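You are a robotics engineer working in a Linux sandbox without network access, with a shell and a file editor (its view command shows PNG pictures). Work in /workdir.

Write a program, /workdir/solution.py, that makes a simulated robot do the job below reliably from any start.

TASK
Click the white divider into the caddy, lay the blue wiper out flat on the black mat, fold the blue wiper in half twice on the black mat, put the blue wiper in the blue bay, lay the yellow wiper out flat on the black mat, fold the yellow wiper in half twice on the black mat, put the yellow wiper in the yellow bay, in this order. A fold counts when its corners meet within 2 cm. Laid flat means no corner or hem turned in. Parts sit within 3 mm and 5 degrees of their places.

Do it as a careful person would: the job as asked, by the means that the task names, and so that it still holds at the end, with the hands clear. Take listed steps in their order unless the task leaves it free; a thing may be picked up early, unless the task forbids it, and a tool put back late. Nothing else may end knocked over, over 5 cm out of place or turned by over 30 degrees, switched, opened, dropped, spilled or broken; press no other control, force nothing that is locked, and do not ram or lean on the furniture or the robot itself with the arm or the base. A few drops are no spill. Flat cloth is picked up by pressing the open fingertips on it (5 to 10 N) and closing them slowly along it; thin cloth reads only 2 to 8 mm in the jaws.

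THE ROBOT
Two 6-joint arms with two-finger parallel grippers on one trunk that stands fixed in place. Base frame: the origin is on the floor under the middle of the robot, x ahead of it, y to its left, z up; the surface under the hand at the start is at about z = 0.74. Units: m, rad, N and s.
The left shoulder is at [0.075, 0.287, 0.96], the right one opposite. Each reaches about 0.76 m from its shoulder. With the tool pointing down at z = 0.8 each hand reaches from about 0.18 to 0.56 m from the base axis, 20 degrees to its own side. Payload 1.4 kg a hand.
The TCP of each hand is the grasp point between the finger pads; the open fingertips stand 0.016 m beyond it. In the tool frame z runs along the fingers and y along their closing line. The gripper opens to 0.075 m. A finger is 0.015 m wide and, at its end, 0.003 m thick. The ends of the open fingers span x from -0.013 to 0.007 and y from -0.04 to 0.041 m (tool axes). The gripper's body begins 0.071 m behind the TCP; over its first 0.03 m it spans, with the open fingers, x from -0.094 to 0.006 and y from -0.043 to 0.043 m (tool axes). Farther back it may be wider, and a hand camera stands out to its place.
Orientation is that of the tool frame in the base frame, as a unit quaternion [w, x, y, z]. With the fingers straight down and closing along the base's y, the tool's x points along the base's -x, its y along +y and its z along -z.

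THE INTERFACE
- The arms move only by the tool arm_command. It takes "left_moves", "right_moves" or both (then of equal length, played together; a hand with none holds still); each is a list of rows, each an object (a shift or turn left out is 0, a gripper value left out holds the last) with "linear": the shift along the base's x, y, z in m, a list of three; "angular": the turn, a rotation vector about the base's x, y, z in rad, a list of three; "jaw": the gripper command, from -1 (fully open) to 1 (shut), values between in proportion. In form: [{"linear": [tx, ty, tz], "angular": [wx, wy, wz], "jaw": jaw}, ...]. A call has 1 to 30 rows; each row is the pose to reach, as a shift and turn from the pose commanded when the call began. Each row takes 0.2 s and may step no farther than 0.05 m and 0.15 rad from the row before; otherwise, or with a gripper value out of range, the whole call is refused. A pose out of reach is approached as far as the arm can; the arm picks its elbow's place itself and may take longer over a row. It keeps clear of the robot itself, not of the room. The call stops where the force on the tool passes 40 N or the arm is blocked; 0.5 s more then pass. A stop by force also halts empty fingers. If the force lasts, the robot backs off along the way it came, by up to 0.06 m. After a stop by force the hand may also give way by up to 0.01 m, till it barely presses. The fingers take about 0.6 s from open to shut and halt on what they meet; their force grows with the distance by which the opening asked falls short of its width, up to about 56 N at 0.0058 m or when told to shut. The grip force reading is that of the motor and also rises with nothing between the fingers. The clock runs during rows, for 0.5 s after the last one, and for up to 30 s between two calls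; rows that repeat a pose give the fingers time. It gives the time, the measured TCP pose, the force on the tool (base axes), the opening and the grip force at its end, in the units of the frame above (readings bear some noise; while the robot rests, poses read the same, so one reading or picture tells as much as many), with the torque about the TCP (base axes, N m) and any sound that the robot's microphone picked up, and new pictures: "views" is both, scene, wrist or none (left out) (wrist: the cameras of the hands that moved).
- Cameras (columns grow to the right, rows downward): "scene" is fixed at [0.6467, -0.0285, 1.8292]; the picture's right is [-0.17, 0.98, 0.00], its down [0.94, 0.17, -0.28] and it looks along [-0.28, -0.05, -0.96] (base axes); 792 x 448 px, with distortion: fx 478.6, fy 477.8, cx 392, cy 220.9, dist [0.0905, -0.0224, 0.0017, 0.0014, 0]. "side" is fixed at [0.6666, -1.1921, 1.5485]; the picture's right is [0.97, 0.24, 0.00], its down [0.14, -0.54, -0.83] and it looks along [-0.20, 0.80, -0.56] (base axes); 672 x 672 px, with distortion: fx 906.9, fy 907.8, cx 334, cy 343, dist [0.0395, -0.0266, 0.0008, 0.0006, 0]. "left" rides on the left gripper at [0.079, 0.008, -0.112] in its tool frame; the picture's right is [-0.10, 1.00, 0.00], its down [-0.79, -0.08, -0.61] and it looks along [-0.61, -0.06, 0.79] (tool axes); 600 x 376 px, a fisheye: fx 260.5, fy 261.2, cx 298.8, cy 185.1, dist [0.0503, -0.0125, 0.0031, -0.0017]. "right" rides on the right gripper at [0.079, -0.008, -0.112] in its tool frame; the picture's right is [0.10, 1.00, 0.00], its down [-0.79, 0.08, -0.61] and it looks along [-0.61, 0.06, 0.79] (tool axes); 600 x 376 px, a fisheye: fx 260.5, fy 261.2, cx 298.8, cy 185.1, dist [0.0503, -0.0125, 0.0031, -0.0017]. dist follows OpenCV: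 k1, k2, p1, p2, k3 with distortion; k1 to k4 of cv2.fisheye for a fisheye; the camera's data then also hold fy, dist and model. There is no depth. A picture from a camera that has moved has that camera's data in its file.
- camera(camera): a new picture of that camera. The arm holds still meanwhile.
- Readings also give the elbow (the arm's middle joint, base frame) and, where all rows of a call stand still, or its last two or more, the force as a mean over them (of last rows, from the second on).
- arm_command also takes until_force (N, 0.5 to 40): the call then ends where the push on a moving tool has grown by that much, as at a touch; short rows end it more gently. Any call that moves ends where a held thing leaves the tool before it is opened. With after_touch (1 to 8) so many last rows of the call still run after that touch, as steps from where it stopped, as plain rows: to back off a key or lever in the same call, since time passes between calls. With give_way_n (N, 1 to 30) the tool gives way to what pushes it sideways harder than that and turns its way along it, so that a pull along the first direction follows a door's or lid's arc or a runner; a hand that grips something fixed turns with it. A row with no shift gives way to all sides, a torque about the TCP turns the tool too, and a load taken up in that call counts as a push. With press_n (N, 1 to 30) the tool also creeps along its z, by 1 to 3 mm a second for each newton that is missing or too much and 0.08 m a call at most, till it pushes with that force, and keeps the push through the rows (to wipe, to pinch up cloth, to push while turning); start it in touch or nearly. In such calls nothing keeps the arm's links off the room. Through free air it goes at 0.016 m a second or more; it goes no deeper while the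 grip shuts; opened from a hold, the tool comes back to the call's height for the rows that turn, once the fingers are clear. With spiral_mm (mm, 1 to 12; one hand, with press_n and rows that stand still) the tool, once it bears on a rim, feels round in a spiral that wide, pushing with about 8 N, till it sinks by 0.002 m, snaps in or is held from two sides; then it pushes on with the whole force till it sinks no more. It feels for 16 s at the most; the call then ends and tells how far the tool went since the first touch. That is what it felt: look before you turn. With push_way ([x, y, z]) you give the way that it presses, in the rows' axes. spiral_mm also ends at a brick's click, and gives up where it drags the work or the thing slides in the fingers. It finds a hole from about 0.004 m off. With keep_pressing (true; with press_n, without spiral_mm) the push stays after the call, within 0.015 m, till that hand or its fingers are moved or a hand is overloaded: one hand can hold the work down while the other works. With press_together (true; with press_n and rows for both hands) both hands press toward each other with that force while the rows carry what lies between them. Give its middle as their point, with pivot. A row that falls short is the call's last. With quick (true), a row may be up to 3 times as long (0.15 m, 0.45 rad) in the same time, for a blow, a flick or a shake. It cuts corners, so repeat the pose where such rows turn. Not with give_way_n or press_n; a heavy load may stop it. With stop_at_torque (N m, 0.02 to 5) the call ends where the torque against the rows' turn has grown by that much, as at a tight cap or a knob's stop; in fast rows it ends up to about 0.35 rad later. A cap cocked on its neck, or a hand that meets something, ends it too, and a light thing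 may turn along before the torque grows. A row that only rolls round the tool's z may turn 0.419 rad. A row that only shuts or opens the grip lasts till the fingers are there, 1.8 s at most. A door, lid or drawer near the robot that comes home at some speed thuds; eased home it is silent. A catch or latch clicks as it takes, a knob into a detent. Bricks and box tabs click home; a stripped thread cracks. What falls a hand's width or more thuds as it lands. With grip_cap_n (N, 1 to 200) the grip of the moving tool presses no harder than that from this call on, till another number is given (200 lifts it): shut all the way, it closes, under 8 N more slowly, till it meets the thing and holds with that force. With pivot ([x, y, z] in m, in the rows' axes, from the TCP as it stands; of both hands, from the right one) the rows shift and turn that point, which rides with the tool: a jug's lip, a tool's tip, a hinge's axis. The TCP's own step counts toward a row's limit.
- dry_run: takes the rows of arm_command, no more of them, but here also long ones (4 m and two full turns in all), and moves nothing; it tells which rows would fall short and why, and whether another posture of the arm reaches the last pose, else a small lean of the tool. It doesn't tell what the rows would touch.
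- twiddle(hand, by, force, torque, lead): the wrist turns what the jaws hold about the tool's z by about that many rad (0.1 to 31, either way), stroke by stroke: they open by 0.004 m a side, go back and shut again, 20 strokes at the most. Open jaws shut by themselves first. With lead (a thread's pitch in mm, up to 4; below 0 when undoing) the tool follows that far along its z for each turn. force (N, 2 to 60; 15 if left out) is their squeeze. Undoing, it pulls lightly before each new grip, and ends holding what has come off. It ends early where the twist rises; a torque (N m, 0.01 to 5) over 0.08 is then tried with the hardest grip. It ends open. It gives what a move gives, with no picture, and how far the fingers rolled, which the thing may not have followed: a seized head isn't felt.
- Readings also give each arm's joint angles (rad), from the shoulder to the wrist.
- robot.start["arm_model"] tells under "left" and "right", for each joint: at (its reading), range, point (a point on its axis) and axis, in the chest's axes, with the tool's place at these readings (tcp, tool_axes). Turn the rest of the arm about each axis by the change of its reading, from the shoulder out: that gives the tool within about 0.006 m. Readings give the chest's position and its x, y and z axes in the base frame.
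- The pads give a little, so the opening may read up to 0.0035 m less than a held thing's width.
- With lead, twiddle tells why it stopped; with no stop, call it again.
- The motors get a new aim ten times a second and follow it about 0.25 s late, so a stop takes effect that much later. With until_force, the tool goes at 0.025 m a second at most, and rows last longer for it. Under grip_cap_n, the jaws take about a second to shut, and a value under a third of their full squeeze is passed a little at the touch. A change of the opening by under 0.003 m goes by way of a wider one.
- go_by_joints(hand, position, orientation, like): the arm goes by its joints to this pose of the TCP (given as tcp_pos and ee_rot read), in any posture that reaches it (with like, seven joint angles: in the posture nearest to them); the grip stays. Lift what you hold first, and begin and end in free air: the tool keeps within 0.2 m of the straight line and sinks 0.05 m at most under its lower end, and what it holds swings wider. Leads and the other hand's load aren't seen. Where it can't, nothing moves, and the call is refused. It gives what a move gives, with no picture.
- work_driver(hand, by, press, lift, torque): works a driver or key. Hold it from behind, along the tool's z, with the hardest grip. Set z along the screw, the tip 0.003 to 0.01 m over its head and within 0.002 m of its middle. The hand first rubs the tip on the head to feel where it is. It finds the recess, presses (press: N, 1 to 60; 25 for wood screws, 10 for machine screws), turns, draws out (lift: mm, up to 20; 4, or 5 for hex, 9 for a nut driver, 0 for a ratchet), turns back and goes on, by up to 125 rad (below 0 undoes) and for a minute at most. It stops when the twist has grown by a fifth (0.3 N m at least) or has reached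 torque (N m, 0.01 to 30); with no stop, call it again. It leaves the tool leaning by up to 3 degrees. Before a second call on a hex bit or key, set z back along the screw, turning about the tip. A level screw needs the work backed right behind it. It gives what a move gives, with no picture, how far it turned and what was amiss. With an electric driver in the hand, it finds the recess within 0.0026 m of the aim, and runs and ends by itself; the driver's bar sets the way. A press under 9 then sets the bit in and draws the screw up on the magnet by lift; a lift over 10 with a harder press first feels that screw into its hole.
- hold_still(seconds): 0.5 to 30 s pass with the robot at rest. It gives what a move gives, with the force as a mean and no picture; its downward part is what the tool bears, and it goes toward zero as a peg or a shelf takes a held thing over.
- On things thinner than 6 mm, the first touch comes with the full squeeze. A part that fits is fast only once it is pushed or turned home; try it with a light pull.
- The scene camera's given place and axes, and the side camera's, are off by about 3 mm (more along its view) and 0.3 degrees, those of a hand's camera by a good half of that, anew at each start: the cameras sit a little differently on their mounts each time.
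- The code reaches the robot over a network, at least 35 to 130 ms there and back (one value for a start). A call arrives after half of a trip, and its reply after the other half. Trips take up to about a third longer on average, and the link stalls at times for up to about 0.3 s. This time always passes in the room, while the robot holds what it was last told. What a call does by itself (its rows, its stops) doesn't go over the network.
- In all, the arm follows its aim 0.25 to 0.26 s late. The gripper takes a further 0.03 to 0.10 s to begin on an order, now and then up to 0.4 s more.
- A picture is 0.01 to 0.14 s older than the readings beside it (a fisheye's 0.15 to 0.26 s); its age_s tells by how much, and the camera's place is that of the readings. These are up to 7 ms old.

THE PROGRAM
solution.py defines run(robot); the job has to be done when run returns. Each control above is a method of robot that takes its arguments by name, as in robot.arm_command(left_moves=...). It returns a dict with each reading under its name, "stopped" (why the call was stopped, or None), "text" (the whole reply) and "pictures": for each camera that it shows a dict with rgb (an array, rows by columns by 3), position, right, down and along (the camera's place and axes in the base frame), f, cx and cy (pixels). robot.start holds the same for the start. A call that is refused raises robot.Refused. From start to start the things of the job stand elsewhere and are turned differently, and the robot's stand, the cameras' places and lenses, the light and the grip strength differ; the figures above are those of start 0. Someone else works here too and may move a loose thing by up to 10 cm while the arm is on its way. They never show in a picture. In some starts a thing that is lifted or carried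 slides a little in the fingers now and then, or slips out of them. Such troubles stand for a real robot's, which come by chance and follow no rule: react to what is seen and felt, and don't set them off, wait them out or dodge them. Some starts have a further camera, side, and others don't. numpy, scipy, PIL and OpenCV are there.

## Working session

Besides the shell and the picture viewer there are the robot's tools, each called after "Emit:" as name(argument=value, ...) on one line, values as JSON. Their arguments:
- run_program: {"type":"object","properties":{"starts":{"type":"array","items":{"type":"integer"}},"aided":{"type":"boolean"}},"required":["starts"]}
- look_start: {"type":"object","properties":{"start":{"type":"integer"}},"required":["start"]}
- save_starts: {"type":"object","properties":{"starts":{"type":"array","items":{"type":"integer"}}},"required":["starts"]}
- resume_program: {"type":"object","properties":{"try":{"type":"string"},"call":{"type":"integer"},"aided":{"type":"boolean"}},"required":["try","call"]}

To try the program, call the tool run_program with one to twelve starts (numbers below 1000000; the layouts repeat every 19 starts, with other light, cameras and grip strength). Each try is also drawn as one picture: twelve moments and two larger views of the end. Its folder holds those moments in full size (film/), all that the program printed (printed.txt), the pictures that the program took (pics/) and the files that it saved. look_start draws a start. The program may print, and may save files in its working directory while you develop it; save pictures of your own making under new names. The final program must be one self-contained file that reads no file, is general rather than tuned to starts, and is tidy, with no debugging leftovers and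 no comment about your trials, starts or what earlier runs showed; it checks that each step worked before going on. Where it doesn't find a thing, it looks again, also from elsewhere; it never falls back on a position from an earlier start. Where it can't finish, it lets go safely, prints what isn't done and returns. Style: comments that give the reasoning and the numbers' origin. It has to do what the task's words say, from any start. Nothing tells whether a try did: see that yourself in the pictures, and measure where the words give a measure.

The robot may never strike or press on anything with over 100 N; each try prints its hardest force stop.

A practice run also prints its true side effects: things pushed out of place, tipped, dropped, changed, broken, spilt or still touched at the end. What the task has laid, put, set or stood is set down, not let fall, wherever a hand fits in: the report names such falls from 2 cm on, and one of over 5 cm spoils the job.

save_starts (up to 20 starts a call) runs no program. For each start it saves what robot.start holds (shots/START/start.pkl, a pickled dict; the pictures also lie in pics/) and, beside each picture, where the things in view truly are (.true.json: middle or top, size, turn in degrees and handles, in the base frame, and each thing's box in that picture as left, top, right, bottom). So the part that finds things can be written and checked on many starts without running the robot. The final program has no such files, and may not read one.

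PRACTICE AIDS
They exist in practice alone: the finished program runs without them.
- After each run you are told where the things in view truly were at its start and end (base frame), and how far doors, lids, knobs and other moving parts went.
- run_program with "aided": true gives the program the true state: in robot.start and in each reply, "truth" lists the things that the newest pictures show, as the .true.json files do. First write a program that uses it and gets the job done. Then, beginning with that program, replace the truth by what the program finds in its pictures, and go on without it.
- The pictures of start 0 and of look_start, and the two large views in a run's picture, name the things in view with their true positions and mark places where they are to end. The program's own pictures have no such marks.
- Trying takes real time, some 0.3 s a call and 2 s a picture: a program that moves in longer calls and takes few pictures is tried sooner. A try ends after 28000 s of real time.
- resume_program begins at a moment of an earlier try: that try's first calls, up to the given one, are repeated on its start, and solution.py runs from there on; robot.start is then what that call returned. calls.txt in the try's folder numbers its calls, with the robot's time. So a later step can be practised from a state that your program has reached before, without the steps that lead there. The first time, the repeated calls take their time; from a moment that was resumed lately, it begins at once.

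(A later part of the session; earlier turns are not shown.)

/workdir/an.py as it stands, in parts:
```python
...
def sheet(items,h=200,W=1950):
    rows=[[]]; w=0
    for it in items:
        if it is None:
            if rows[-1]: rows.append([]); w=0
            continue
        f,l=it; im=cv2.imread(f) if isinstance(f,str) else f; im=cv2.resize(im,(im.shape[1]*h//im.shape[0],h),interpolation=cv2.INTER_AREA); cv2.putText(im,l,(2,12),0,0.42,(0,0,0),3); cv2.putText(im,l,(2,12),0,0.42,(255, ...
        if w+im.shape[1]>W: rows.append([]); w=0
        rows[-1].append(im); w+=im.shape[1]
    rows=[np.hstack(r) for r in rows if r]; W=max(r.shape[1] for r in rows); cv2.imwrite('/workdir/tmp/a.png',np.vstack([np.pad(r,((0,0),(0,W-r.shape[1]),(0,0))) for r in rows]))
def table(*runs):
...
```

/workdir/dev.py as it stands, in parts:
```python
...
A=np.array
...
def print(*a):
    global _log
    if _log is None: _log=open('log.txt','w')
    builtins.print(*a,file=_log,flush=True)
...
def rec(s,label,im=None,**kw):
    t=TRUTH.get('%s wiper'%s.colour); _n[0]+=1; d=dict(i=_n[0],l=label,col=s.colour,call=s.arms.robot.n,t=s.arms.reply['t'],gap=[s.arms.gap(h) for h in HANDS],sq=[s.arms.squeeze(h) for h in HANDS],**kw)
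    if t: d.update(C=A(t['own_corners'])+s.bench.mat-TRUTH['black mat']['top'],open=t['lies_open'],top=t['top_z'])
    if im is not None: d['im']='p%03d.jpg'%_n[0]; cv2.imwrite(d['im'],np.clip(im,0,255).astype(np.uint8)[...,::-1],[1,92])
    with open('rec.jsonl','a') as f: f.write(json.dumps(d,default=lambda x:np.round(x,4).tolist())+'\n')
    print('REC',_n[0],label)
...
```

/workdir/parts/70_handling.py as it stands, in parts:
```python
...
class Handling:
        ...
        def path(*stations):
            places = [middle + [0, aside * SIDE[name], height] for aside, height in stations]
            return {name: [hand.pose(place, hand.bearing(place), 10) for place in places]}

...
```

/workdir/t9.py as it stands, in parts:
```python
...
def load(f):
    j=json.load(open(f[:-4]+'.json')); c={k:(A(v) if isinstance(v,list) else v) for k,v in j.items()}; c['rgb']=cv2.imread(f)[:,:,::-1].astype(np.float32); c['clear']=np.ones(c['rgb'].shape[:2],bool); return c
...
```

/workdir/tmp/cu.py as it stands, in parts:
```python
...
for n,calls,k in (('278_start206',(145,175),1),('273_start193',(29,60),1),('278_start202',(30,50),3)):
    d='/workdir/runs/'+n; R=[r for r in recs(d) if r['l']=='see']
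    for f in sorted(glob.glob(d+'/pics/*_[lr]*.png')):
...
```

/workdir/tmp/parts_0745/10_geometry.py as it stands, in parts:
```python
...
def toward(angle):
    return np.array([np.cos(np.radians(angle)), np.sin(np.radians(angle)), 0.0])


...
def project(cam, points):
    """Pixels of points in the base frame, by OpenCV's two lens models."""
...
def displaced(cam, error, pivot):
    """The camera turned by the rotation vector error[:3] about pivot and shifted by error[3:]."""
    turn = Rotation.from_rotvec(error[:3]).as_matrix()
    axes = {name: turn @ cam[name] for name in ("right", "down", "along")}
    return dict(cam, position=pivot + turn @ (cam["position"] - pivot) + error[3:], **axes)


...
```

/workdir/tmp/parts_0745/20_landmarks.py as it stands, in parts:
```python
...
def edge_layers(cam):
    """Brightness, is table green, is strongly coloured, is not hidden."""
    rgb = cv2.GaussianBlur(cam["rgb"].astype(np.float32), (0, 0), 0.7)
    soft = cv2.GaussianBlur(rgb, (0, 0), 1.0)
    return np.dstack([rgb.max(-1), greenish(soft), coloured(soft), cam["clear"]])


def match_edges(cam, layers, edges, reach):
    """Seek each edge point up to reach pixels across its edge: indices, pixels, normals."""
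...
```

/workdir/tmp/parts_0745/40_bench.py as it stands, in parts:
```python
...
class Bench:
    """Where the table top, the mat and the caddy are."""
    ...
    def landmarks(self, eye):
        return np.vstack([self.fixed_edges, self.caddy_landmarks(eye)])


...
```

```bash
cd /workdir; cat parts/80_fold.py parts/85_stow.py
```

```text
class Fold(Handling):
    """Both folds, from one grip on the middles of the side hems.

    Lifted by these, the wiper's halves hang equally long and are drawn out on the mat as a strip.
    Then one hand lets go, and the other swings its end of the crease half a turn round the
    wiper's middle: that half of the strip rolls over like a cone and trails onto the other.
    So no finger comes near the corners, where a grip would shift the plies and curl them for good.
    """

    STUB = PINCH / 2 - 0.004  # how far the pinched ridge reaches beyond the fingertips' place

    def run(self):
        quad = Quad(self.see())
        self.STUB = P["pinch"] / 2 - 0.004
        DEBUG("flat", self, quad)
        crease = self.on_mat(BETWEEN_HANDS - [0.015, 0, 0], WIPER_SIDE / 2, WIPER_SIDE)
        crease[0] -= WIPER_SIDE / 4 - 0.01
        swinging, other = "right", "left"

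        def pose(name, place, angle):
            if name == other:
                return self.hand[name].leaning(place, tool(angle - 90 * SIDE[name], 15))
            bearing = self.hand[name].bearing(place)
            twist = np.clip(angle + 90 * SIDE[name] - bearing, -P["twist"], P["twist"])
            return self.hand[name].leaning(place, tool(bearing + twist, P["tilt"]))

        ends = {"left": [2, 3], "right": [0, 1]}
        middles = {name: quad.corners[ends[name]].mean(0) for name in HANDS}
        across = heading(middles["left"] - middles["right"])
        self.pinch({name: pose(name, self.surface(middles[name] - SIDE[name] * MARGIN * toward(across)), across - 90)
                    for name in HANDS},
                   {name: [(quad.corners[i], quad.outs[i]) for i in ends[name]] for name in HANDS})

        def path(*stations):
            return {name: [pose(name, crease + [ahead, SIDE[name] * (WIPER_SIDE / 2 - MARGIN + 0.004), height], 0)
                           for ahead, height in stations] for name in HANDS}

        drop = WIPER_SIDE / 2 - 0.01
        self.arms.rise(HANDS, 0.06, speed=0.08)
        self.carry(path((drop - 0.03, drop + 0.025), (drop + 0.12, drop + 0.02)), speed=0.08, rest=4)
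        DEBUG("hung1", self)
        self.carry(path((drop + 0.04, drop - 0.012), (drop - 0.02, drop - 0.04), (0.02, 0.014),
                        (0, 0.007)), speed=0.07, views="wrist")
        tips = {name: self.arms.look(name)["hand"][0] for name in HANDS}
        self.let_go([other], 0.035)
        self.work.park([other])
        DEBUG("fold1", self, swinging)
        self.swing(swinging, tips[swinging], tips[other])
        self.check()

    def swing(self, name, start, end):
        arms, hand, sense = self.arms, self.hand[name], -SIDE[name]
        ahead, radius = heading(end - start) - 90 * sense, norm(end - start) / 2 - P["slack"]
        middle, first_yaw = at((start + end) / 2, MAT_Z), tool_angles(arms.where(name)[1])[0]

        def pose(angle, shift=0.0):
            height = np.interp(angle, [0, 20, P["down"], 180], [0.01, P["H"], P["H"], P["low"]])
            out = np.sqrt(radius ** 2 - (height - 0.01) ** 2)
            place = (middle - self.STUB * toward(ahead) + shift
                     + spun([self.STUB * toward(angle)[0], -sense * out, height], ahead + sense * angle))
            yaw = mix(first_yaw, ahead + 90 * sense, angle / 180)
            return hand.leaning(place, lean(tool(yaw, mix(P["tilt"], P["tilt2"], angle / 180)), yaw + 90 * sense, P["roll"] * min(angle / 90, 1)))

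        self.carry({name: [pose(angle) for angle in range(0, 136, 15)]}, speed=0.06, views="wrist")
        guess = end + spun([-self.STUB, sense * MARGIN, 0], ahead)
        cam = arms.look(name)
        shift = at(corner_in(cam, self.colour, guess, ahead + 135 * sense) - guess, 0)
        print("TEST shift", (shift * 1e3).round())
        DEBUG("swung", self, name, cam, guess + shift)
        shift = np.clip(shift, -0.012, 0.012) * P["look"] + spun([-P["over"], -sense * P["in"], 0], ahead)
        self.carry({name: [pose(angle, shift) for angle in (150, 160, 170, 180)]}, speed=0.05, rest=2)
        DEBUG("down", self, name)
        arms.stay([name], [0.012, 0.024, 0.024])
        self.withdraw(name)

    def check(self):
        quad = Quad(self.see())
        DEBUG("fold2", self, quad)
        need(quad.sides.max() < WIPER_SIDE / 2 + 0.012 and quad.bluntness[2] < 0.028
             and quad.waviness < 0.005 and self.outline.share > 0.23, "its corners do not meet")


P = dict(pforce=7, iron=0, inset=0.045, still=1, pinch=0.04, twist=108, tilt=-5, tilt2=0, slack=0.004, down=155, H=0.05, low=0.018, roll=42, look=1, over=0.004, off=0.016, tipbite=0.036, skew=-1, spring=0.004,
         slope=0.45, askew=32, lift=0.004, sroll=(50, 40, 20), far=0.054,
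         tries=5, shear=0.013, rounds=40, **{"in": -0.009})


class ShakeOut(Handling):
    """Undo a poor fold: hung from a corner of its top ply, the wiper falls open."""

    def run(self):
        hand, quad = self.hand["left"], Quad(self.see())
        if self.outline.share > 0.7:
            return
        corner = quad.corners[2]  # after either fold, the far left one is the cloth's own
        spot = corner + 0.05 * unit(quad.middle - corner)
        self.pinch({"left": hand.pose(self.surface(spot) + PLY * UP, hand.bearing(spot), 10)})
        self.trail("left", WIPER_SIDE * 2 ** 0.5 - 0.05)


class Stow(Handling):
    """Tow the folded wiper by its second crease over the caddy's wall: so it cannot fall open.

    Any grip from above holds only the upper plies, which then run ahead of the rest. So the
    left hand arches the crease, and the right one takes it from the side, one finger under it.
    """

    ROLL = 58  # of the right hand: any flatter, and its body would meet the mat
    HOLD = 0.027  # how far it reaches in over the crease
    GAP = 0.045  # so far open, its upper finger passes over the arch

    def __init__(self, work, colour):
        super().__init__(work, colour)
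        self.crease = -90  # the heading in which the second crease lies from the wiper's middle
        self.bay = self.way = None

    def run(self):
        bench = self.bench
        for _ in range(P.get("stows", 10)):
            cam = self.work.overview()
            bench.find_caddy(cam)
            self.bay, self.way = bench.bay(self.colour), wrap(bench.caddy_angle, 180) - 90
            self.outline, overhang = Outline.find(cam, bench, self.colour), self.overhang(cam)
            DEBUG("stow", self, cam, overhang)
            if not overhang and not self.outline:
                return bench.empty_bays.remove(self.colour)
            try:
                if overhang:
                    self.free(overhang)
                elif self.line_up(Quad(self.outline)):
                    self.take(Quad(self.outline))
                    self.tow()
            except Trouble as trouble:
                print(f"Putting the {self.colour} wiper away: {trouble}; trying again.")
                self.put_down()
        raise Trouble("it is not inside its bay")

    def overhang(self, cam):
        """How far the cloth reaches back over the wall that it is towed across; 0 if it is off it."""
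        view = TopView(cam, self.bay - 0.25, self.bay + 0.25, CADDY_RIM_Z, 0.002)
        points = view.points[morph(cloth_mask(view, self.colour), cv2.MORPH_OPEN, 2)]
        back = (self.bay - points) @ toward(self.way) - CADDY_SIZE[1] / 2
        return back.max() if np.sum((back > 0.004) & (back < 0.01)) > 5 else 0

    def free(self, overhang):
        """Slide cloth that lies across the wall off it, to the side on which most of it lies."""
        wall, inside = -CADDY_SIZE[1] / 2, WIPER_SIDE / 2 - overhang
        stroke = (wall + inside - 0.04, 0.05) if inside > 0.06 else (wall - overhang + 0.02, -0.26)
        self.outline = None
        self.slide({"right": self.along("right", self.bay + np.outer(stroke, toward(self.way)))})

    def line_up(self, quad):
        """Whether it lies before its bay with the crease ahead. If not, it is slid there."""
        self.crease += wrap(quad.angle - self.crease, 90)
        self.crease = self.way + wrap(self.crease - self.way)
        wall = self.bay - CADDY_SIZE[1] / 2 * toward(self.way)
        # Both hands have to reach it, and the right one needs 15 cm between crease and wall.
        y = np.clip(quad.middle[1], max(-0.02, wall[1] + 0.24), 0.1)
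        leeway = P["slope"] * (y - wall[1])
        place = np.array([np.clip(np.clip(quad.middle[0], wall[0] - leeway, wall[0] + leeway),
                                  0.34, 0.46), y, MAT_Z])
        angle = wrap(heading(wall - place) - self.crease)
        print("TEST stage", round(angle), quad.middle - place)
        if abs(angle) < P["askew"] and norm(quad.middle - place) < 0.035:
            return True
        if quad.middle[1] < -0.12:  # out of the left hand's reach: draw it back by its tail
            tail = 0.04 * unit(place - quad.middle)
            self.slide({"right": self.along("right", [quad.middle + tail, place + tail])})
        else:
            spots = quad.middle + np.outer([0.065, -0.065], toward(90 - angle / 2))
            self.turn(quad.middle, place, spots, angle)
            self.crease += angle
        return False

    def take(self, quad):
        arms, out = self.arms, toward(self.crease)
        edge = at(quad.corners[np.argsort(quad.corners @ out)[2:]].mean(0), MAT_Z)
        arching = [OPEN, 0.068, 0.061, 0.055]  # that raises the lowest ply by about 15 mm
        self.touch({"left": self.hand["left"].leaning(edge - self.HOLD * out + 3 * PLY * UP,
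                                                      tool(self.crease, 32))}, OPEN, 7)
        arms.stay(["left"], arching[1:] + arching[-1:], press_n=7)
        under = self.reach_under(edge, out)
        DEBUG("under", self)
        if not under:
            self.withdraw("right")
        arms.stay(["left"], arching[-2::-1] + [OPEN], press_n=7)
        need(under, "the finger did not get under it")
        tip, turn = arms.commanded["right"]  # as the jaws shut, the lower finger is to stay put
        arms.play({"right": [(tip - turn.apply([0, (self.GAP - gap) / 2, 0]), turn, gap)
                             for gap in (*np.linspace(self.GAP, 0, 7)[1:], 0, 0)]})
        self.withdraw("left")
        self.work.park(["left"])
        DEBUG("scooped", self, ["right"])
        print("TEST hold", (arms.where("right")[0] - edge) * 1e3)
        self.check_grip(["right"])

    def reach_under(self, edge, out):
        """Feel for the mat with the lower finger, then slide it in just clear, lest it dig in."""
        arms = self.arms
        _, turn = self.hand["right"].leaning(edge + 0.04 * (out + UP),
                                             tool(self.crease + 90, 0, -self.ROLL))
        start = edge + 0.03 * out + turn.apply([0, self.GAP / 2, 0])
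        if not arms.travel({"right": self.hand["right"].leaning(start + 0.05 * (out + UP), turn)},
                           gap=self.GAP, views="wrist"):
            return False
        arms.look("right")
        if not arms.move({"right": [(start + height * UP, turn) for height in (0.023, 0.009)]},
                         speed=0.06):
            return False
        arms.stay(["right"], [None] * 6, press_n=2)
        tip, turn = arms.commanded["right"]
        inward = at(start - (0.028 + self.HOLD) * out - arms.where("right")[0], 0)
        return arms.glide({"right": [(tip + P["lift"] * UP + share * inward, turn) for share in (0, 1)]},
                          speed=0.03, rest=1)

    def tow(self):
        hand, way, held = self.hand["right"], toward(self.way), self.arms.where("right")[0]
        # It swings round behind the hand like a trailer, on a curve that leaves along the
        # crease's heading and ends square to the wall.
        gate = self.bay - 0.15 * way
        reach = norm(gate - held) / 3
        knots = np.array([held, held + reach * toward(self.crease), gate - reach * way, gate])
        stations = [(np.array([(1 - t) ** 3, 3 * t * (1 - t) ** 2, 3 * t * t * (1 - t), t ** 3]) @ knots,
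                     0.03 + 0.03 * t ** 3, mix(self.crease, self.way, t), mix(self.ROLL, P["sroll"][0], t))
                    for t in np.linspace(0, 1, 8)]
        # Over the wall, the hand rights itself, so that the crease can go nearly to the far wall.
        stations += [(self.bay + ahead * way, height, self.way, roll) for ahead, height, roll in
                     ((-0.11, 0.07, P["sroll"][0]), (-0.03, 0.07, P["sroll"][1]), (0.03, 0.045, P["sroll"][2]), (P["far"], 0.025, P["sroll"][2]))]
        poses = [hand.leaning(at(place, CADDY_FLOOR_Z + height), tool(crease + 90, 0, -roll))
                 for place, height, crease, roll in stations]
        self.carry({"right": poses[:9]}, speed=0.06, views="wrist")
        self.crease = self.way
        cam = self.arms.look("right")
        print("TEST caddy", len(fit_level(cam, self.bench.caddy_landmarks(cam["position"]), self.bench.caddy)[2]))
        DEBUG("wall", self)
        self.carry({"right": poses[9:]}, speed=0.06, rest=2)
        DEBUG("in", self)
        self.arms.stay(["right"], [0.008, 0.016, 0.016])
        self.withdraw("right")


def fold_neatly(work, colour):
    for _ in range(P.get("tries", 5)):
        LayFlat(work, colour).run()
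        try:
            return Fold(work, colour).run()
        except Trouble as trouble:
            print(f"Folding the {colour} wiper: {trouble}; starting over.")
        shake = ShakeOut(work, colour)
        for _ in range(3):
            shake.put_down()
            try:
                shake.run()
                break
            except Trouble as trouble:
                print(f"Unfolding the {colour} wiper: {trouble}.")
    raise Trouble("its corners do not meet")


def run(robot):
    steps = [("click the divider in", lambda: DividerStep(work).run())]
    for colour in BAYS:
        steps += [(f"lay out and fold the {colour} wiper", lambda c=colour: fold_neatly(work, c)),
                  (f"put the {colour} wiper in its bay", lambda c=colour: Stow(work, c).run())]
    work = None
    try:
        work = Workplace(robot)
        while steps:
            steps[0][1]()
            print("Done:", steps.pop(0)[0])
    except (Trouble, robot.Refused) as trouble:
        print(f"Giving up: {trouble}. Not done: {'; '.join(name for name, _ in steps)}.")
        if work:
            Handling(work, None).put_down()
            work.park()
```

```bash
cd /workdir; grep -n "blocked" runs/279_start217/log.txt | head -3; awk 'NR>=1' runs/279_start217/log.txt | grep -n "" | sed -n '55,100p' | cut -c1-230
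```

```text
58:Laying the blue wiper flat: a hand was blocked; trying again.
69:Laying the blue wiper flat: a hand was blocked; trying again.
80:Laying the blue wiper flat: a hand was blocked; trying again.
55:TEST still 0.02 0.06
56:#28 read/tow/scoop/touch/glide t84(+2.5) | l [0.317, 0.2158, 0.7604] F[1.7, -1.1, 4.8] gap 40.1 g0
57:      >> stopped in row 7 (left hand): the force on the tool passed its limit at 46 N (the readings are from after the stop); the commanded pose is now the measured one
58:Laying the blue wiper flat: a hand was blocked; trying again.
59:#29 lab/put_down/rise/glide t85(+1.2) | l [0.3189, 0.2146, 0.8292] F[-0.6, 0.3, -1.5] gap 39.8 g0
60:#30 overview/park/travel/glide t90(+4.8) | l [0.1188, 0.5763, 0.9254] F[-0.95, -1.97, -0.4] gap 39.8 g0
61:REC 4 see
62:TEST quad 0.284 [242. 159. 231. 119.] [13. 39. 46. 38.] 64 -48 -54
63:TEST tow left -47 10 [ 0.465 -0.12 ] 40
64:#31 w/scoop/touch/travel/glide t96(+5.9) | l [0.317, 0.2177, 0.8093] F[-0.4, -0.15, 0.76] gap 39.8 g0
65:   look l [ 0.9  1.1 -0.3] [-4.3 14.4 18.1] change [0.  0.1 0. ] [0.3 1.  1. ] sd 3.3
66:TEST still 0.05 0.09
67:#32 read/tow/scoop/touch/glide t98(+1.9) | l [0.3152, 0.2172, 0.7611] F[-1.6, 0.9, 1.3] gap 39.7 g0
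68:      >> stopped in row 7 (left hand): the force on the tool passed its limit at 40 N (the readings are from after the stop); the commanded pose is now the measured one
69:Laying the blue wiper flat: a hand was blocked; trying again.
70:#33 lab/put_down/rise/glide t99(+1.3) | l [0.32, 0.2163, 0.8285] F[0.4, -0.7, -1.7] gap 40.1 g0
71:#34 overview/park/travel/glide t104(+5.6) | l [0.1156, 0.5776, 0.9243] F[-0.88, -2.03, -0.56] gap 40.1 g0
72:REC 5 see
73:TEST quad 0.284 [247. 155. 246. 136.] [36. 43. 21. 44.] 226 7 53
74:TEST tow left -47 10 [ 0.465 -0.12 ] 40
75:#35 w/scoop/touch/travel/glide t110(+5.9) | l [0.3179, 0.2157, 0.8098] F[-0.29, 0.02, 0.94] gap 40.1 g0
76:   look l [ 1.1  1.1 -0.2] [-4.4 15.2 19.9] change [0.1 0.  0. ] [-0.1  0.7  1.7] sd 3.1
77:TEST still 0.06 0.08
78:#36 read/tow/scoop/touch/glide t113(+2.4) | l [0.3161, 0.2173, 0.7606] F[1.5, -0.9, 5.8] gap 40.1 g0
79:      >> stopped in row 7 (left hand): the force on the tool passed its limit at 46 N (the readings are from after the stop); the commanded pose is now the measured one
80:Laying the blue wiper flat: a hand was blocked; trying again.
81:#37 lab/put_down/rise/glide t114(+1.2) | l [0.3188, 0.2158, 0.8292] F[0.5, 0.2, -2.0] gap 40.1 g0
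82:#38 overview/park/travel/glide t120(+5.6) | l [0.1173, 0.5766, 0.9227] F[-0.04, 0.44, -0.14] gap 40.1 g0
83:REC 6 see
84:TEST quad 0.284 [267. 156.  21. 246.] [41. 37. 79. 18.] 39 -74 55
85:TEST tow left -48 10 [ 0.465 -0.12 ] 40
86:#39 w/scoop/touch/travel/glide t126(+5.9) | l [0.3193, 0.2174, 0.8087] F[-0.17, 0.06, 1.12] gap 40.1 g0
87:   look l [ 1.1  1.1 -0.3] [-4.4 15.  19.5] change [-0.  -0.  -0.1] [ 0.  -0.1 -0.2] sd 4.1
88:TEST still 0.05 0.09
89:#40 read/tow/scoop/touch/glide t128(+2.4) | l [0.3134, 0.218, 0.7607] F[1.4, -1.9, 5.2] gap 40.0 g0
90:      >> stopped in row 7 (left hand): the force on the tool passed its limit at 48 N (the readings are from after the stop); the commanded pose is now the measured one
91:Laying the blue wiper flat: a hand was blocked; trying again.
92:#41 lab/put_down/rise/glide t129(+1.2) | l [0.3172, 0.2173, 0.8299] F[0.0, 0.0, -1.0] gap 39.9 g0
93:#42 overview/park/travel/glide t135(+5.6) | l [0.116, 0.5765, 0.9231] F[-0.82, -1.87, -0.67] gap 39.9 g0
94:REC 7 see
95:TEST quad 0.284 [245. 162. 153. 126.] [ 15.  38.  49. 110.] 61 -54 -10
96:TEST tow left -47 10 [ 0.465 -0.12 ] 40
97:#43 w/scoop/touch/travel/glide t141(+5.9) | l [0.318, 0.2169, 0.8077] F[-0.48, 0.16, 1.0] gap 39.9 g0
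98:   look l [ 1.1  1.1 -0.2] [-4.  15.8 20. ] change [0.  0.  0.1] [0.3 0.8 0.3] sd 3.5
99:TEST still 0.06 0.08
100:#44 read/tow/scoop/touch/glide t143(+2.6) | l [0.314, 0.2172, 0.7604] F[0.2, -0.2, 2.9] gap 39.9 g0
```

```bash
cd /workdir; grep -n "" runs/279_start217/log.txt | sed -n '46,56p' | cut -c1-200; grep -n -B8 -m1 "blocked" runs/265_start176/log.txt | cut -c1-200; ls runs/279_start217/pics | head -30; for d in runs/27[0-9]_start*; do awk -v d=$d '/look l/{n++; if(n==1) print d, $0}' $d/log.txt; done | awk '{print}' | cut -c1-120 | tail -50
```

```text
46:Laying the blue wiper flat: it is not in the fingers; trying again.
47:#24 lab/put_down/stay t70(+1.8) | l [0.3268, 0.229, 0.7593] F[-0.49, 1.16, 10.91] gap 39.5 g0
48:#25 lab/put_down/rise/glide t71(+1.1) | l [0.3349, 0.2311, 0.8247] F[2.9, -0.9, -0.6] gap 39.9 g0
49:#26 overview/park/travel/glide t76(+4.8) | l [0.1156, 0.5766, 0.9255] F[-0.73, -0.62, -0.3] gap 39.9 g0
50:REC 3 see
51:TEST quad 0.283 [180. 365. 281. 246.] [30. 77. 17. 25.] 229 25 -15
52:TEST tow left -42 10 [ 0.465 -0.15 ] 37
53:#27 w/scoop/touch/travel/glide t81(+5.2) | l [0.3199, 0.2151, 0.8082] F[0.08, -0.28, 1.06] gap 39.9 g0
54:   look l [ 0.9  1.  -0.3] [-4.5 13.5 17.5] change [-0.1  0.1 -0.2] [-0.3  2.7 -0.9] sd 3.7
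55:TEST still 0.02 0.06
56:#28 read/tow/scoop/touch/glide t84(+2.5) | l [0.317, 0.2158, 0.7604] F[1.7, -1.1, 4.8] gap 40.1 g0
45-REC 3 see
46-TEST quad 0.31 [ 47. 119. 193. 236.] [63. 28. 80. 17.] 66 10 -96
47-TEST tow left -40 10 [ 0.465 -0.185] 11
48-#26 w/scoop/touch/travel/glide t81(+5.2) | l [0.3132, 0.2135, 0.8129] F[-0.04, 0.37, 0.72] gap 47.8 g0
49-   look l [0.1 2.6 4.5] [-7.6 12.7 11. ] change [-0.4  0.4 -0.1] [-0.6 -0.4 -2.4] sd 1.9
50-TEST still 0.0 0.0
51-#27 read/tow/scoop/touch/glide t83(+1.8) | l [0.3113, 0.2141, 0.7628] F[-0.2, 0.6, 3.6] gap 47.7 g0
52-      >> stopped in row 6 (left hand): the force on the tool passed its limit at 40 N (the readings are from after the stop); the commanded pose is now the measured one
53:Laying the blue wiper flat: a hand was blocked; trying again.
000_left.json
000_left.png
000_right.json
000_right.png
000_scene.json
000_scene.png
000_side.json
000_side.png
001_scene.json
001_scene.png
002_scene.json
002_scene.png
003_scene.json
003_scene.png
004_scene.json
004_scene.png
005_right.json
005_right.png
007_right.json
007_right.png
010_right.json
010_right.png
011_right.json
011_right.png
012_right.json
012_right.png
014_right.json
014_right.png
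015_right.json
015_right.png
runs/270_start178    look l [-0.6 -2.2 -0.4] [-1.4 -0.7  3.9] change [-0.6 -2.2 -0.4] [-1.4 -0.7  3.9] sd 1.6
runs/271_start178    look l [-0.6 -2.2 -0.4] [-1.5 -0.9  3.9] change [-0.6 -2.2 -0.4] [-1.5 -0.9  3.9] sd 1.6
runs/272_start178    look l [-0.7 -2.2 -0.4] [-1.5 -0.7  3.8] change [-0.7 -2.2 -0.4] [-1.5 -0.7  3.8] sd 1.6
runs/273_start184    look l [-2.   4.8  3.4] [-4.2 -2.9  3.3] change [-2.   4.8  3.4] [-4.2 -2.9  3.3] sd 7.9
runs/273_start185    look l [ 0.6 -2.6  1.2] [-0.7 -4.3 -0.1] change [ 0.6 -2.6  1.2] [-0.7 -4.3 -0.1] sd 1.5
runs/273_start186    look l [-0.  -4.1  0.3] [-7.9  8.2  7.8] change [-0.  -4.1  0.3] [-7.9  8.2  7.8] sd 2.0
runs/273_start187    look l [-2.   1.  -1.6] [ 3.4 -0.1  4.5] change [-2.   1.  -1.6] [ 3.4 -0.1  4.5] sd 1.7
runs/273_start188    look l [1.7 2.9 0.1] [ -1.6 -13.8  -1.9] change [1.7 2.9 0.1] [ -1.6 -13.8  -1.9] sd 2.8
runs/273_start189    look l [ 0.3 -1.1  3.2] [ 2.  -1.4 -1.1] change [ 0.3 -1.1  3.2] [ 2.  -1.4 -1.1] sd 2.8
runs/273_start190    look l [-0.2  0.2  0.6] [-1.7 -0.3 -2.2] change [-0.2  0.2  0.6] [-1.7 -0.3 -2.2] sd 1.9
runs/273_start191    look l [1.  0.2 1.2] [-4.4 -4.6 -3.1] change [1.  0.2 1.2] [-4.4 -4.6 -3.1] sd 1.9
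runs/273_start192    look l [-1.6 -3.7 -1.9] [11.4 -8.5  7.5] change [-1.6 -3.7 -1.9] [11.4 -8.5  7.5] sd 4.2
runs/273_start193    look l [-0.8 -0.2  0.6] [12.4 -9.5  3.9] change [-0.8 -0.2  0.6] [12.4 -9.5  3.9] sd 3.9
runs/273_start194    look l [ 0.3  2.2 -3.8] [-3.4 -7.4 -4.7] change [ 0.3  2.2 -3.8] [-3.4 -7.4 -4.7] sd 2.0
runs/273_start196    look l [-1.7  3.4  4. ] [-2.   1.  -1.9] change [-1.7  3.4  4. ] [-2.   1.  -1.9] sd 2.2
runs/274_start191    look l [1.9 0.1 0.9] [-3.8 -1.6 -1.5] change [1.9 0.1 0.9] [-3.8 -1.6 -1.5] sd 1.3
runs/275_start191    look l [1.9 0.1 0.9] [-3.7 -1.2 -1.5] change [1.9 0.1 0.9] [-3.7 -1.2 -1.5] sd 1.3
runs/276_start191    look l [1.9 0.1 0.9] [-3.8 -1.5 -1.5] change [1.9 0.1 0.9] [-3.8 -1.5 -1.5] sd 1.3
runs/277_start178    look l [-0.6 -2.2 -0.4] [-1.5 -1.1  4. ] change [-0.6 -2.2 -0.4] [-1.5 -1.1  4. ] sd 1.5
runs/278_start195    look l [0.  2.8 4.9] [-5.3 11.   0.7] change [0.  2.8 4.9] [-5.3 11.   0.7] sd 1.2
runs/278_start197    look l [ 0.3 -1.9 -1. ] [ 1.8 -3.8  8.3] change [ 0.3 -1.9 -1. ] [ 1.8 -3.8  8.3] sd 2.0
runs/278_start198    look l [-0.8  1.3 -0.9] [-8.1 -6.7  2.3] change [-0.8  1.3 -0.9] [-8.1 -6.7  2.3] sd 2.6
runs/278_start200    look l [-0.  -0.3  0.5] [-5.8  3.3  0.2] change [-0.  -0.3  0.5] [-5.8  3.3  0.2] sd 1.8
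runs/278_start201    look l [-0.3  1.  -0.1] [-1.1 -0.3 -0.3] change [-0.3  1.  -0.1] [-1.1 -0.3 -0.3] sd 1.7
runs/278_start202    look l [-0.9  3.4  1.9] [ 1.  -2.5  0.1] change [-0.9  3.4  1.9] [ 1.  -2.5  0.1] sd 5.5
runs/278_start203    look l [-2.1  4.9  3.2] [ 3.2 -2.7  1.4] change [-2.1  4.9  3.2] [ 3.2 -2.7  1.4] sd 5.5
runs/278_start204    look l [ 0.4 -2.4  1.2] [-2.3 -3.7  2.3] change [ 0.4 -2.4  1.2] [-2.3 -3.7  2.3] sd 2.1
runs/278_start205    look l [-0.3 -4.4  0.4] [-3.4 -3.9  2.2] change [-0.3 -4.4  0.4] [-3.4 -3.9  2.2] sd 2.8
runs/278_start206    look l [-2.4  1.1 -1.5] [ -3.2 -14.    1.2] change [-2.4  1.1 -1.5] [ -3.2 -14.    1.2] sd 0.9
runs/278_start207    look l [ 1.8  1.9 -0.6] [ -1.3 -11.2  -3.2] change [ 1.8  1.9 -0.6] [ -1.3 -11.2  -3.2] sd 6.9
runs/279_start208    look l [ 1.2 -0.4  2.9] [-6.3 -2.8  3.3] change [ 1.2 -0.4  2.9] [-6.3 -2.8  3.3] sd 0.9
runs/279_start209    look l [0.1 0.6 1.1] [-4.6  1.9  0.7] change [0.1 0.6 1.1] [-4.6  1.9  0.7] sd 1.7
runs/279_start210    look l [1.4 1.1 0.6] [-0.3  1.3  0.9] change [1.4 1.1 0.6] [-0.3  1.3  0.9] sd 2.0
runs/279_start211    look l [-3.2 -0.7 -1.8] [-14.2  -8.2   3.7] change [-3.2 -0.7 -1.8] [-14.2  -8.2   3.7] sd 1.6
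runs/279_start212    look l [-0.6  0.6  0.3] [-3.3  4.6  3. ] change [-0.6  0.6  0.3] [-3.3  4.6  3. ] sd 1.8
runs/279_start213    look l [-0.4  2.1 -3.2] [-3.3  2.2  0.9] change [-0.4  2.1 -3.2] [-3.3  2.2  0.9] sd 2.6
runs/279_start214    look l [-0.   3.   4.7] [-7.2  6.5  1.2] change [-0.   3.   4.7] [-7.2  6.5  1.2] sd 2.3
runs/279_start215    look l [-1.9  3.4  3.8] [ 3.3 -7.5 -0.2] change [-1.9  3.4  3.8] [ 3.3 -7.5 -0.2] sd 1.9
runs/279_start216    look l [-0.4 -2.4 -0.4] [-3.6  0.4  2.6] change [-0.4 -2.4 -0.4] [-3.6  0.4  2.6] sd 1.5
runs/279_start217    look l [ 0.8  0.9 -0.1] [-5.7 10.8 18.9] change [ 0.8  0.9 -0.1] [-5.7 10.8 18.9] sd 3.1
runs/279_start218    look l [ 1.3  0.8 -1.9] [ 0.2 11.5  0.3] change [ 1.3  0.8 -1.9] [ 0.2 11.5  0.3] sd 2.0
runs/279_start219    look l [ 0.3 -0.4  0.6] [-3.   0.8  2.7] change [ 0.3 -0.4  0.6] [-3.   0.8  2.7] sd 2.0
```

```bash
cd /workdir; ls runs/279_start217/pics | grep left | head -8; sed -n 36,46p runs/279_start217/log.txt | cut -c1-200; ls runs/279_start217/*.pkl | head -3; cat runs/279_start217/pics/0*_left.json | head -c 1500; ls tmp/*.py | tr '\n' ' '
```

```text
000_left.json
000_left.png
024_left.json
024_left.png
030_left.json
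030_left.png
034_left.json
034_left.png
REC 1 see
TEST quad 0.277 [204.  92. 147. 274.] [32. 75. 17. 25.] 49 19 5
TEST tow left -32 10 [ 0.435 -0.15 ] 33
#19 w/scoop/touch/travel/glide t62(+5.1) | l [0.3106, 0.2201, 0.8264] F[-0.36, -0.16, 0.91] gap 40.2 g0
   look l [ 0.8  0.9 -0.1] [-5.7 10.8 18.9] change [ 0.8  0.9 -0.1] [-5.7 10.8 18.9] sd 3.1
TEST still 0.0 0.0
#20 read/tow/scoop/touch/glide t65(+2.3) | l [0.3106, 0.2148, 0.7529] F[-3.1, -1.0, 36.8] gap 39.9 g0
#21 pread/tow/scoop/touch/stay t67(+1.8) | l [0.3152, 0.2132, 0.7579] F[-0.7, -2.05, 18.02] gap 39.8 g0
#22 lab/spread/tow/scoop t68(+1.8) | l [0.321, 0.2231, 0.7584] F[-3.2, -1.6, 10.2] gap 0.0 g32
REC 2 scoop_l
Laying the blue wiper flat: it is not in the fingers; trying again.
runs/279_start217/k001_blue_see.pkl
runs/279_start217/k003_blue_see.pkl
runs/279_start217/k004_blue_see.pkl
{"position": [0.1723, 0.1146, 1.1282], "right": [0.0999, 0.995, -0.005], "down": [0.789, -0.0761, 0.6096], "along": [0.6062, -0.0648, -0.7927], "f": 260.5, "cx": 298.8, "cy": 185.1, "fy": 261.2, "dist": [0.0503, -0.0125, 0.0031, -0.0017], "model": "fisheye", "age_s": 0.196}{"position": [0.23, 0.2757, 0.923], "right": [0.6055, 0.7945, 0.0469], "down": [0.5152, -0.4362, 0.7377], "along": [0.6065, -0.4226, -0.6734], "f": 260.5, "cx": 298.8, "cy": 185.1, "fy": 261.2, "dist": [0.0503, -0.0125, 0.0031, -0.0017], "model": "fisheye", "age_s": 0.204}{"position": [0.2394, 0.2804, 0.8536], "right": [0.601, 0.7985, 0.0344], "down": [0.5129, -0.4183, 0.7497], "along": [0.6131, -0.4329, -0.6609], "f": 260.5, "cx": 298.8, "cy": 185.1, "fy": 261.2, "dist": [0.0503, -0.0125, 0.0031, -0.0017], "model": "fisheye", "age_s": 0.198}{"position": [0.2419, 0.277, 0.9032], "right": [0.7207, 0.6771, 0.1487], "down": [0.3756, -0.5618, 0.7371], "along": [0.5827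, -0.4754, -0.6593], "f": 260.5, "cx": 298.8, "cy": 185.1, "fy": 261.2, "dist": [0.0503, -0.0125, 0.0031, -0.0017], "model": "fisheye", "age_s": 0.21}{"position": [0.2443, 0.2862, 0.9043], "right": [0.7753, 0.6138, 0.1492], "down": [0.3268, -0.5919, 0.7369], "along": [0.5405, -0.5225, -0.6594], "f": 260.5, "cx": 298.8, "cy": 185.1, "fy": 261.2, "dist": [0.0503, -0.0125, 0.0031, -0.0017], "model": "fisheye", "age_s": 0.183}{"position": [0.2458, 0.2839, 0.9051], "right": [0.7794, 0.6079, 0.1522], "down": [0.3232, -0.5981, 0.7334], "along": [0.5369, -tmp/80_fold_gather.py tmp/80_fold_leftfirst.py tmp/80_fold_mflat.py tmp/80_fold_mpinch.py tmp/80_fold_over.py tmp/80_fold_seed.py tmp/80_fold_trace.py tmp/80_fold_v2.py tmp/80_fold_z2.py tmp/80_fold_z217.py tmp/80_fold_zbig.py tmp/80_fold_zlay.py tmp/80_onehand.py tmp/closeups.py tmp/cp.py tmp/cu.py tmp/dev_0535.py tmp/dev_old.py tmp/dev_onehand.py tmp/e1.py tmp/e2.py tmp/e3.py tmp/e4.py tmp/ears.py tmp/ears2.py tmp/ed.py tmp/feat.py tmp/grips.py tmp/pin.py tmp/pin2.py tmp/pl.py tmp/plan_test.py tmp/sh.py tmp/t.py tmp/x.py 
```

```bash
cd /workdir; cat > tmp/lk.py <<'E'
import sys; sys.path.insert(0,'/workdir')
from dev import *
import builtins; print=builtins.print
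d='/workdir/runs/'+sys.argv[1]
c,T,B=pickle.load(open(sorted(glob.glob(d+'/k*.pkl'))[0],'rb'))
b=Bench.__new__(Bench); b.__dict__.update(B)
print('table',b.table[[0,2]],'mat',b.mat,T['black mat']['top'])
ims=[]
for n,err in zip(sys.argv[2].split(','),sys.argv[3:]):
    cam={k:(A(v) if isinstance(v,list) else v) for k,v in json.load(open(d+'/pics/%s.json'%n)).items()}; cam['rgb']=cv2.imread(d+'/pics/%s.png'%n)[...,::-1].astype(np.float32); cam['clear']=np.ones(cam['rgb'].shape[:2],bool)
    v=A(eval(err)); tip=v[6:]; e=np.r_[np.radians(v[:3]),v[3:6]/1e3]
    c2=displaced(cam,e,tip); ed=b.landmarks(c2['position'])
    im=cv2.resize(np.clip(cam['rgb']*1.2,0,255).astype(np.uint8),None,fx=2,fy=2)
    for p in project(c2,ed[(ed[:,:3]-c2['position'])@c2['along']>0,:3]): cv2.circle(im,tuple((2*p+.5).round().astype(int)),1,(255,0,0),-1)
    i,px,_=match_edges(c2,edge_layers(cam),ed,3)
    for p in px: cv2.circle(im,tuple((2*p+.5).round().astype(int)),3,(255,255,0),1)
    print(len(i)); ims.append(im)
cv2.imwrite('/workdir/tmp/a.png',np.vstack(ims)[...,::-1])
E
cd tmp; python3 lk.py 279_start217 024_left "[0.8,0.9,-0.1,-5.7,10.8,18.9,0.315,0.217,0.811]"
```

```text
table [[ 0.215 -0.66   0.74 ]
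 [ 0.94   0.545  0.74 ]] mat [ 0.4692 -0.037   0.743 ] [0.47, -0.04, 0.743]
228
```

View /workdir/tmp/a.png

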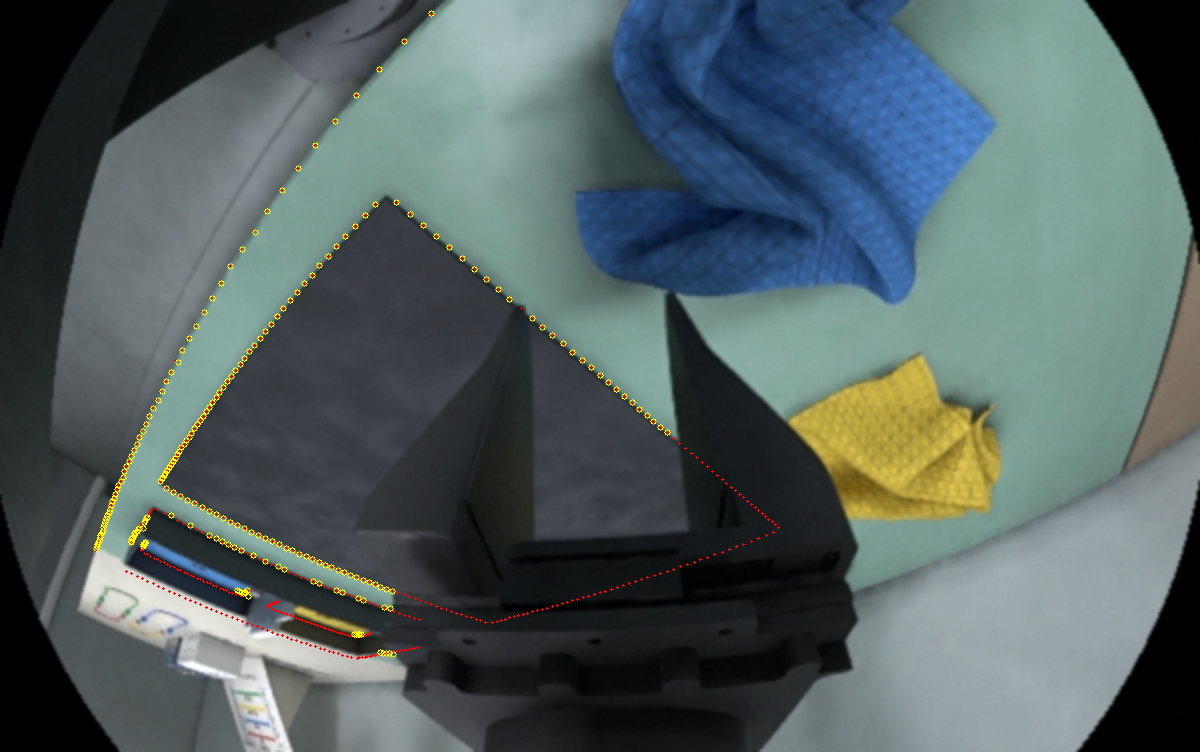

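```bash
cd /workdir; cat > tmp/te.py <<'E'
import sys; sys.path.insert(0,'/workdir')
from dev import *
import builtins; print=builtins.print
for d in sorted(glob.glob('/workdir/runs/2[67][3589]_start*')):
    k=sorted(glob.glob(d+'/k*.pkl'))
    if not k: continue
    c,T,B=pickle.load(open(k[0],'rb'))
    e=B['fixed_edges']; t=e[np.abs(e[:,2]-TABLE_Z)<1e-6]; m=B['mat']; o=''
    for q in range(4):
        s=t[t[:,3:6]@toward(90*q)>.9]
        if len(s): o+=' | %d n%d %.1f..%.1f'%(q,len(s),*(((s[[0,-1],:3]-m)@toward(90*q+B['mat_angle']))*1e3))
    z=[float(re.findall(r'\[([^\]]*)\]',l)[1].split()[2]) for l in open(d+'/log.txt') if 'look l' in l]
    print(d[-12:],'%.1f'%B['mat_angle'],o,' z',z[:1],np.median(z).round(1))
E
python3 tmp/te.py 2>&1 | tail -50
```

```text
263_start128 0.1  | 0 n76 -249.8..-249.4 | 2 n77 -463.0..-462.6  z [3.5] 3.3
265_start172 0.1  | 0 n79 -250.3..-250.0 | 3 n45 -578.3..-576.6  z [1.3] -1.4
265_start173 -0.2  | 0 n79 -247.3..-248.0 | 3 n24 -571.4..-571.0  z [7.2] -1.6
265_start174 -0.2  | 0 n79 -252.8..-248.0 | 2 n76 -469.4..-462.2 | 3 n33 -579.3..-577.4  z [8.3] 1.0
265_start175 0.1  | 0 n79 -248.9..-250.0 | 2 n48 -464.2..-463.7 | 3 n47 -574.2..-574.0  z [-4.1] -6.0
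265_start176 -0.2  | 0 n71 -252.3..-249.1 | 2 n70 -464.7..-464.3  z [14.7] 4.2
265_start177 0.2  | 0 n79 -248.9..-249.1 | 3 n47 -569.6..-571.9  z [-2.4] -4.4
265_start178 0.1  | 0 n79 -251.2..-249.8 | 3 n47 -577.0..-576.7  z [3.7] 2.9
265_start179 -0.2  | 0 n79 -251.3..-248.2 | 3 n46 -577.1..-575.2  z [0.3] 0.0
265_start180 -0.3  | 0 n74 -250.6..-250.2  z [5.4] 1.7
265_start181 -0.1  | 0 n77 -249.7..-248.7 | 3 n47 -574.2..-574.6  z [0.6] -0.6
265_start182 -0.2  | 0 n78 -248.8..-248.7 | 2 n71 -461.6..-461.6  z [0.1] -0.9
265_start183 -0.1  | 0 n79 -248.7..-247.6 | 2 n68 -462.7..-464.3  z [-6.9] -8.3
273_start184 -0.2  | 0 n79 -249.9..-249.0  z [3.3] -4.6
273_start185 0.1  | 0 n74 -247.8..-248.3 | 2 n65 -463.2..-461.0  z [-0.1] -0.5
273_start186 0.0  | 0 n79 -248.4..-249.0 | 3 n37 -570.7..-573.4  z [7.8] 7.1
273_start187 0.3  | 0 n79 -249.5..-250.3 | 3 n30 -575.3..-574.7  z [4.5] 1.8
273_start188 -0.0  | 0 n79 -249.6..-249.6 | 2 n79 -466.0..-462.2 | 3 n47 -574.7..-573.8  z [-1.9] -2.1
273_start189 -0.1  | 0 n79 -248.0..-248.9  z [-1.1] 0.5
273_start190 -0.5  | 0 n79 -246.8..-250.0 | 3 n33 -570.9..-571.5  z [-2.2] -2.2
273_start191 0.2  | 0 n79 -247.7..-248.1 | 3 n36 -571.7..-571.3  z [-3.1] -1.8
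273_start192 0.1  | 0 n79 -249.4..-249.4 | 3 n30 -575.7..-574.4  z [7.5] -1.2
273_start193 -0.3  | 0 n78 -251.3..-250.0 | 2 n79 -466.3..-462.9  z [3.9] -2.2
273_start194 -0.1  | 0 n79 -249.7..-250.3 | 3 n36 -573.9..-574.6  z [-4.7] -5.9
273_start196 -0.1  | 0 n79 -249.5..-249.0 | 3 n27 -574.2..-574.2  z [-1.9] -3.0
275_start191 0.2  | 0 n79 -247.6..-248.3 | 3 n36 -571.8..-571.4  z [-1.5] -0.4
278_start195 -0.1  | 0 n79 -248.3..-247.1 | 2 n61 -460.7..-462.3  z [0.7] -2.4
278_start197 -0.2  | 0 n79 -250.4..-252.1 | 3 n25 -576.7..-575.9  z [8.3] 1.8
278_start198 -0.2  | 0 n79 -250.1..-251.2 | 3 n20 -575.8..-575.6  z [2.3] 1.5
278_start200 0.1  | 0 n55 -244.4..-243.6 | 1 n39 -623.5..-621.7 | 2 n73 -461.7..-460.9  z [0.2] 0.4
278_start201 0.2  | 0 n69 -249.7..-250.0 | 1 n33 -626.4..-626.7 | 2 n55 -467.8..-467.1  z [-0.3] -1.8
278_start202 0.1  | 0 n79 -250.3..-248.5 | 3 n30 -576.6..-575.8  z [0.1] -3.5
278_start203 -0.2  | 0 n79 -250.7..-249.5  z [1.4] -6.5
278_start204 0.1  | 0 n79 -248.5..-249.3 | 3 n36 -572.9..-573.3  z [2.3] 1.0
278_start205 0.2  | 0 n79 -245.1..-249.5 | 2 n57 -459.8..-460.9  z [2.2] 3.9
278_start206 0.2  | 0 n77 -249.2..-251.6 | 2 n80 -464.7..-463.2 | 3 n31 -574.8..-575.5  z [1.2] -0.7
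278_start207 0.1  | 0 n79 -248.1..-248.7  z [-3.2] -3.7
279_start208 -0.1  | 0 n76 -250.9..-250.0 | 2 n76 -465.3..-463.3  z [3.3] 1.0
279_start209 -0.1  | 0 n79 -248.1..-249.3 | 2 n61 -461.9..-462.6  z [0.7] -0.8
279_start210 0.1  | 0 n79 -246.9..-248.4 | 3 n28 -572.0..-572.5  z [0.9] -1.6
279_start211 0.2  | 0 n79 -247.6..-249.4 | 3 n47 -572.0..-574.3  z [3.7] 2.2
279_start212 0.1  | 0 n74 -252.3..-249.6 | 3 n47 -575.9..-576.2  z [3.0] -0.6
279_start213 0.1  | 0 n79 -249.1..-249.4  z [0.9] -0.8
279_start214 -0.1  | 0 n79 -252.1..-249.8 | 3 n45 -574.9..-576.9  z [1.2] -3.6
279_start215 0.0  | 0 n75 -251.0..-250.1 | 2 n63 -464.4..-462.0  z [-0.2] -3.6
279_start216 0.3  | 0 n79 -248.6..-248.7 | 2 n76 -461.3..-463.6  z [2.6] 2.8
279_start217 0.3  | 0 n79 -254.0..-249.0  z [18.9] 21.2
279_start218 -0.1  | 0 n79 -250.1..-249.3  z [0.3] -1.4
279_start219 0.1  | 0 n79 -251.0..-248.7 | 3 n42 -577.0..-576.4  z [2.7] 1.0
```

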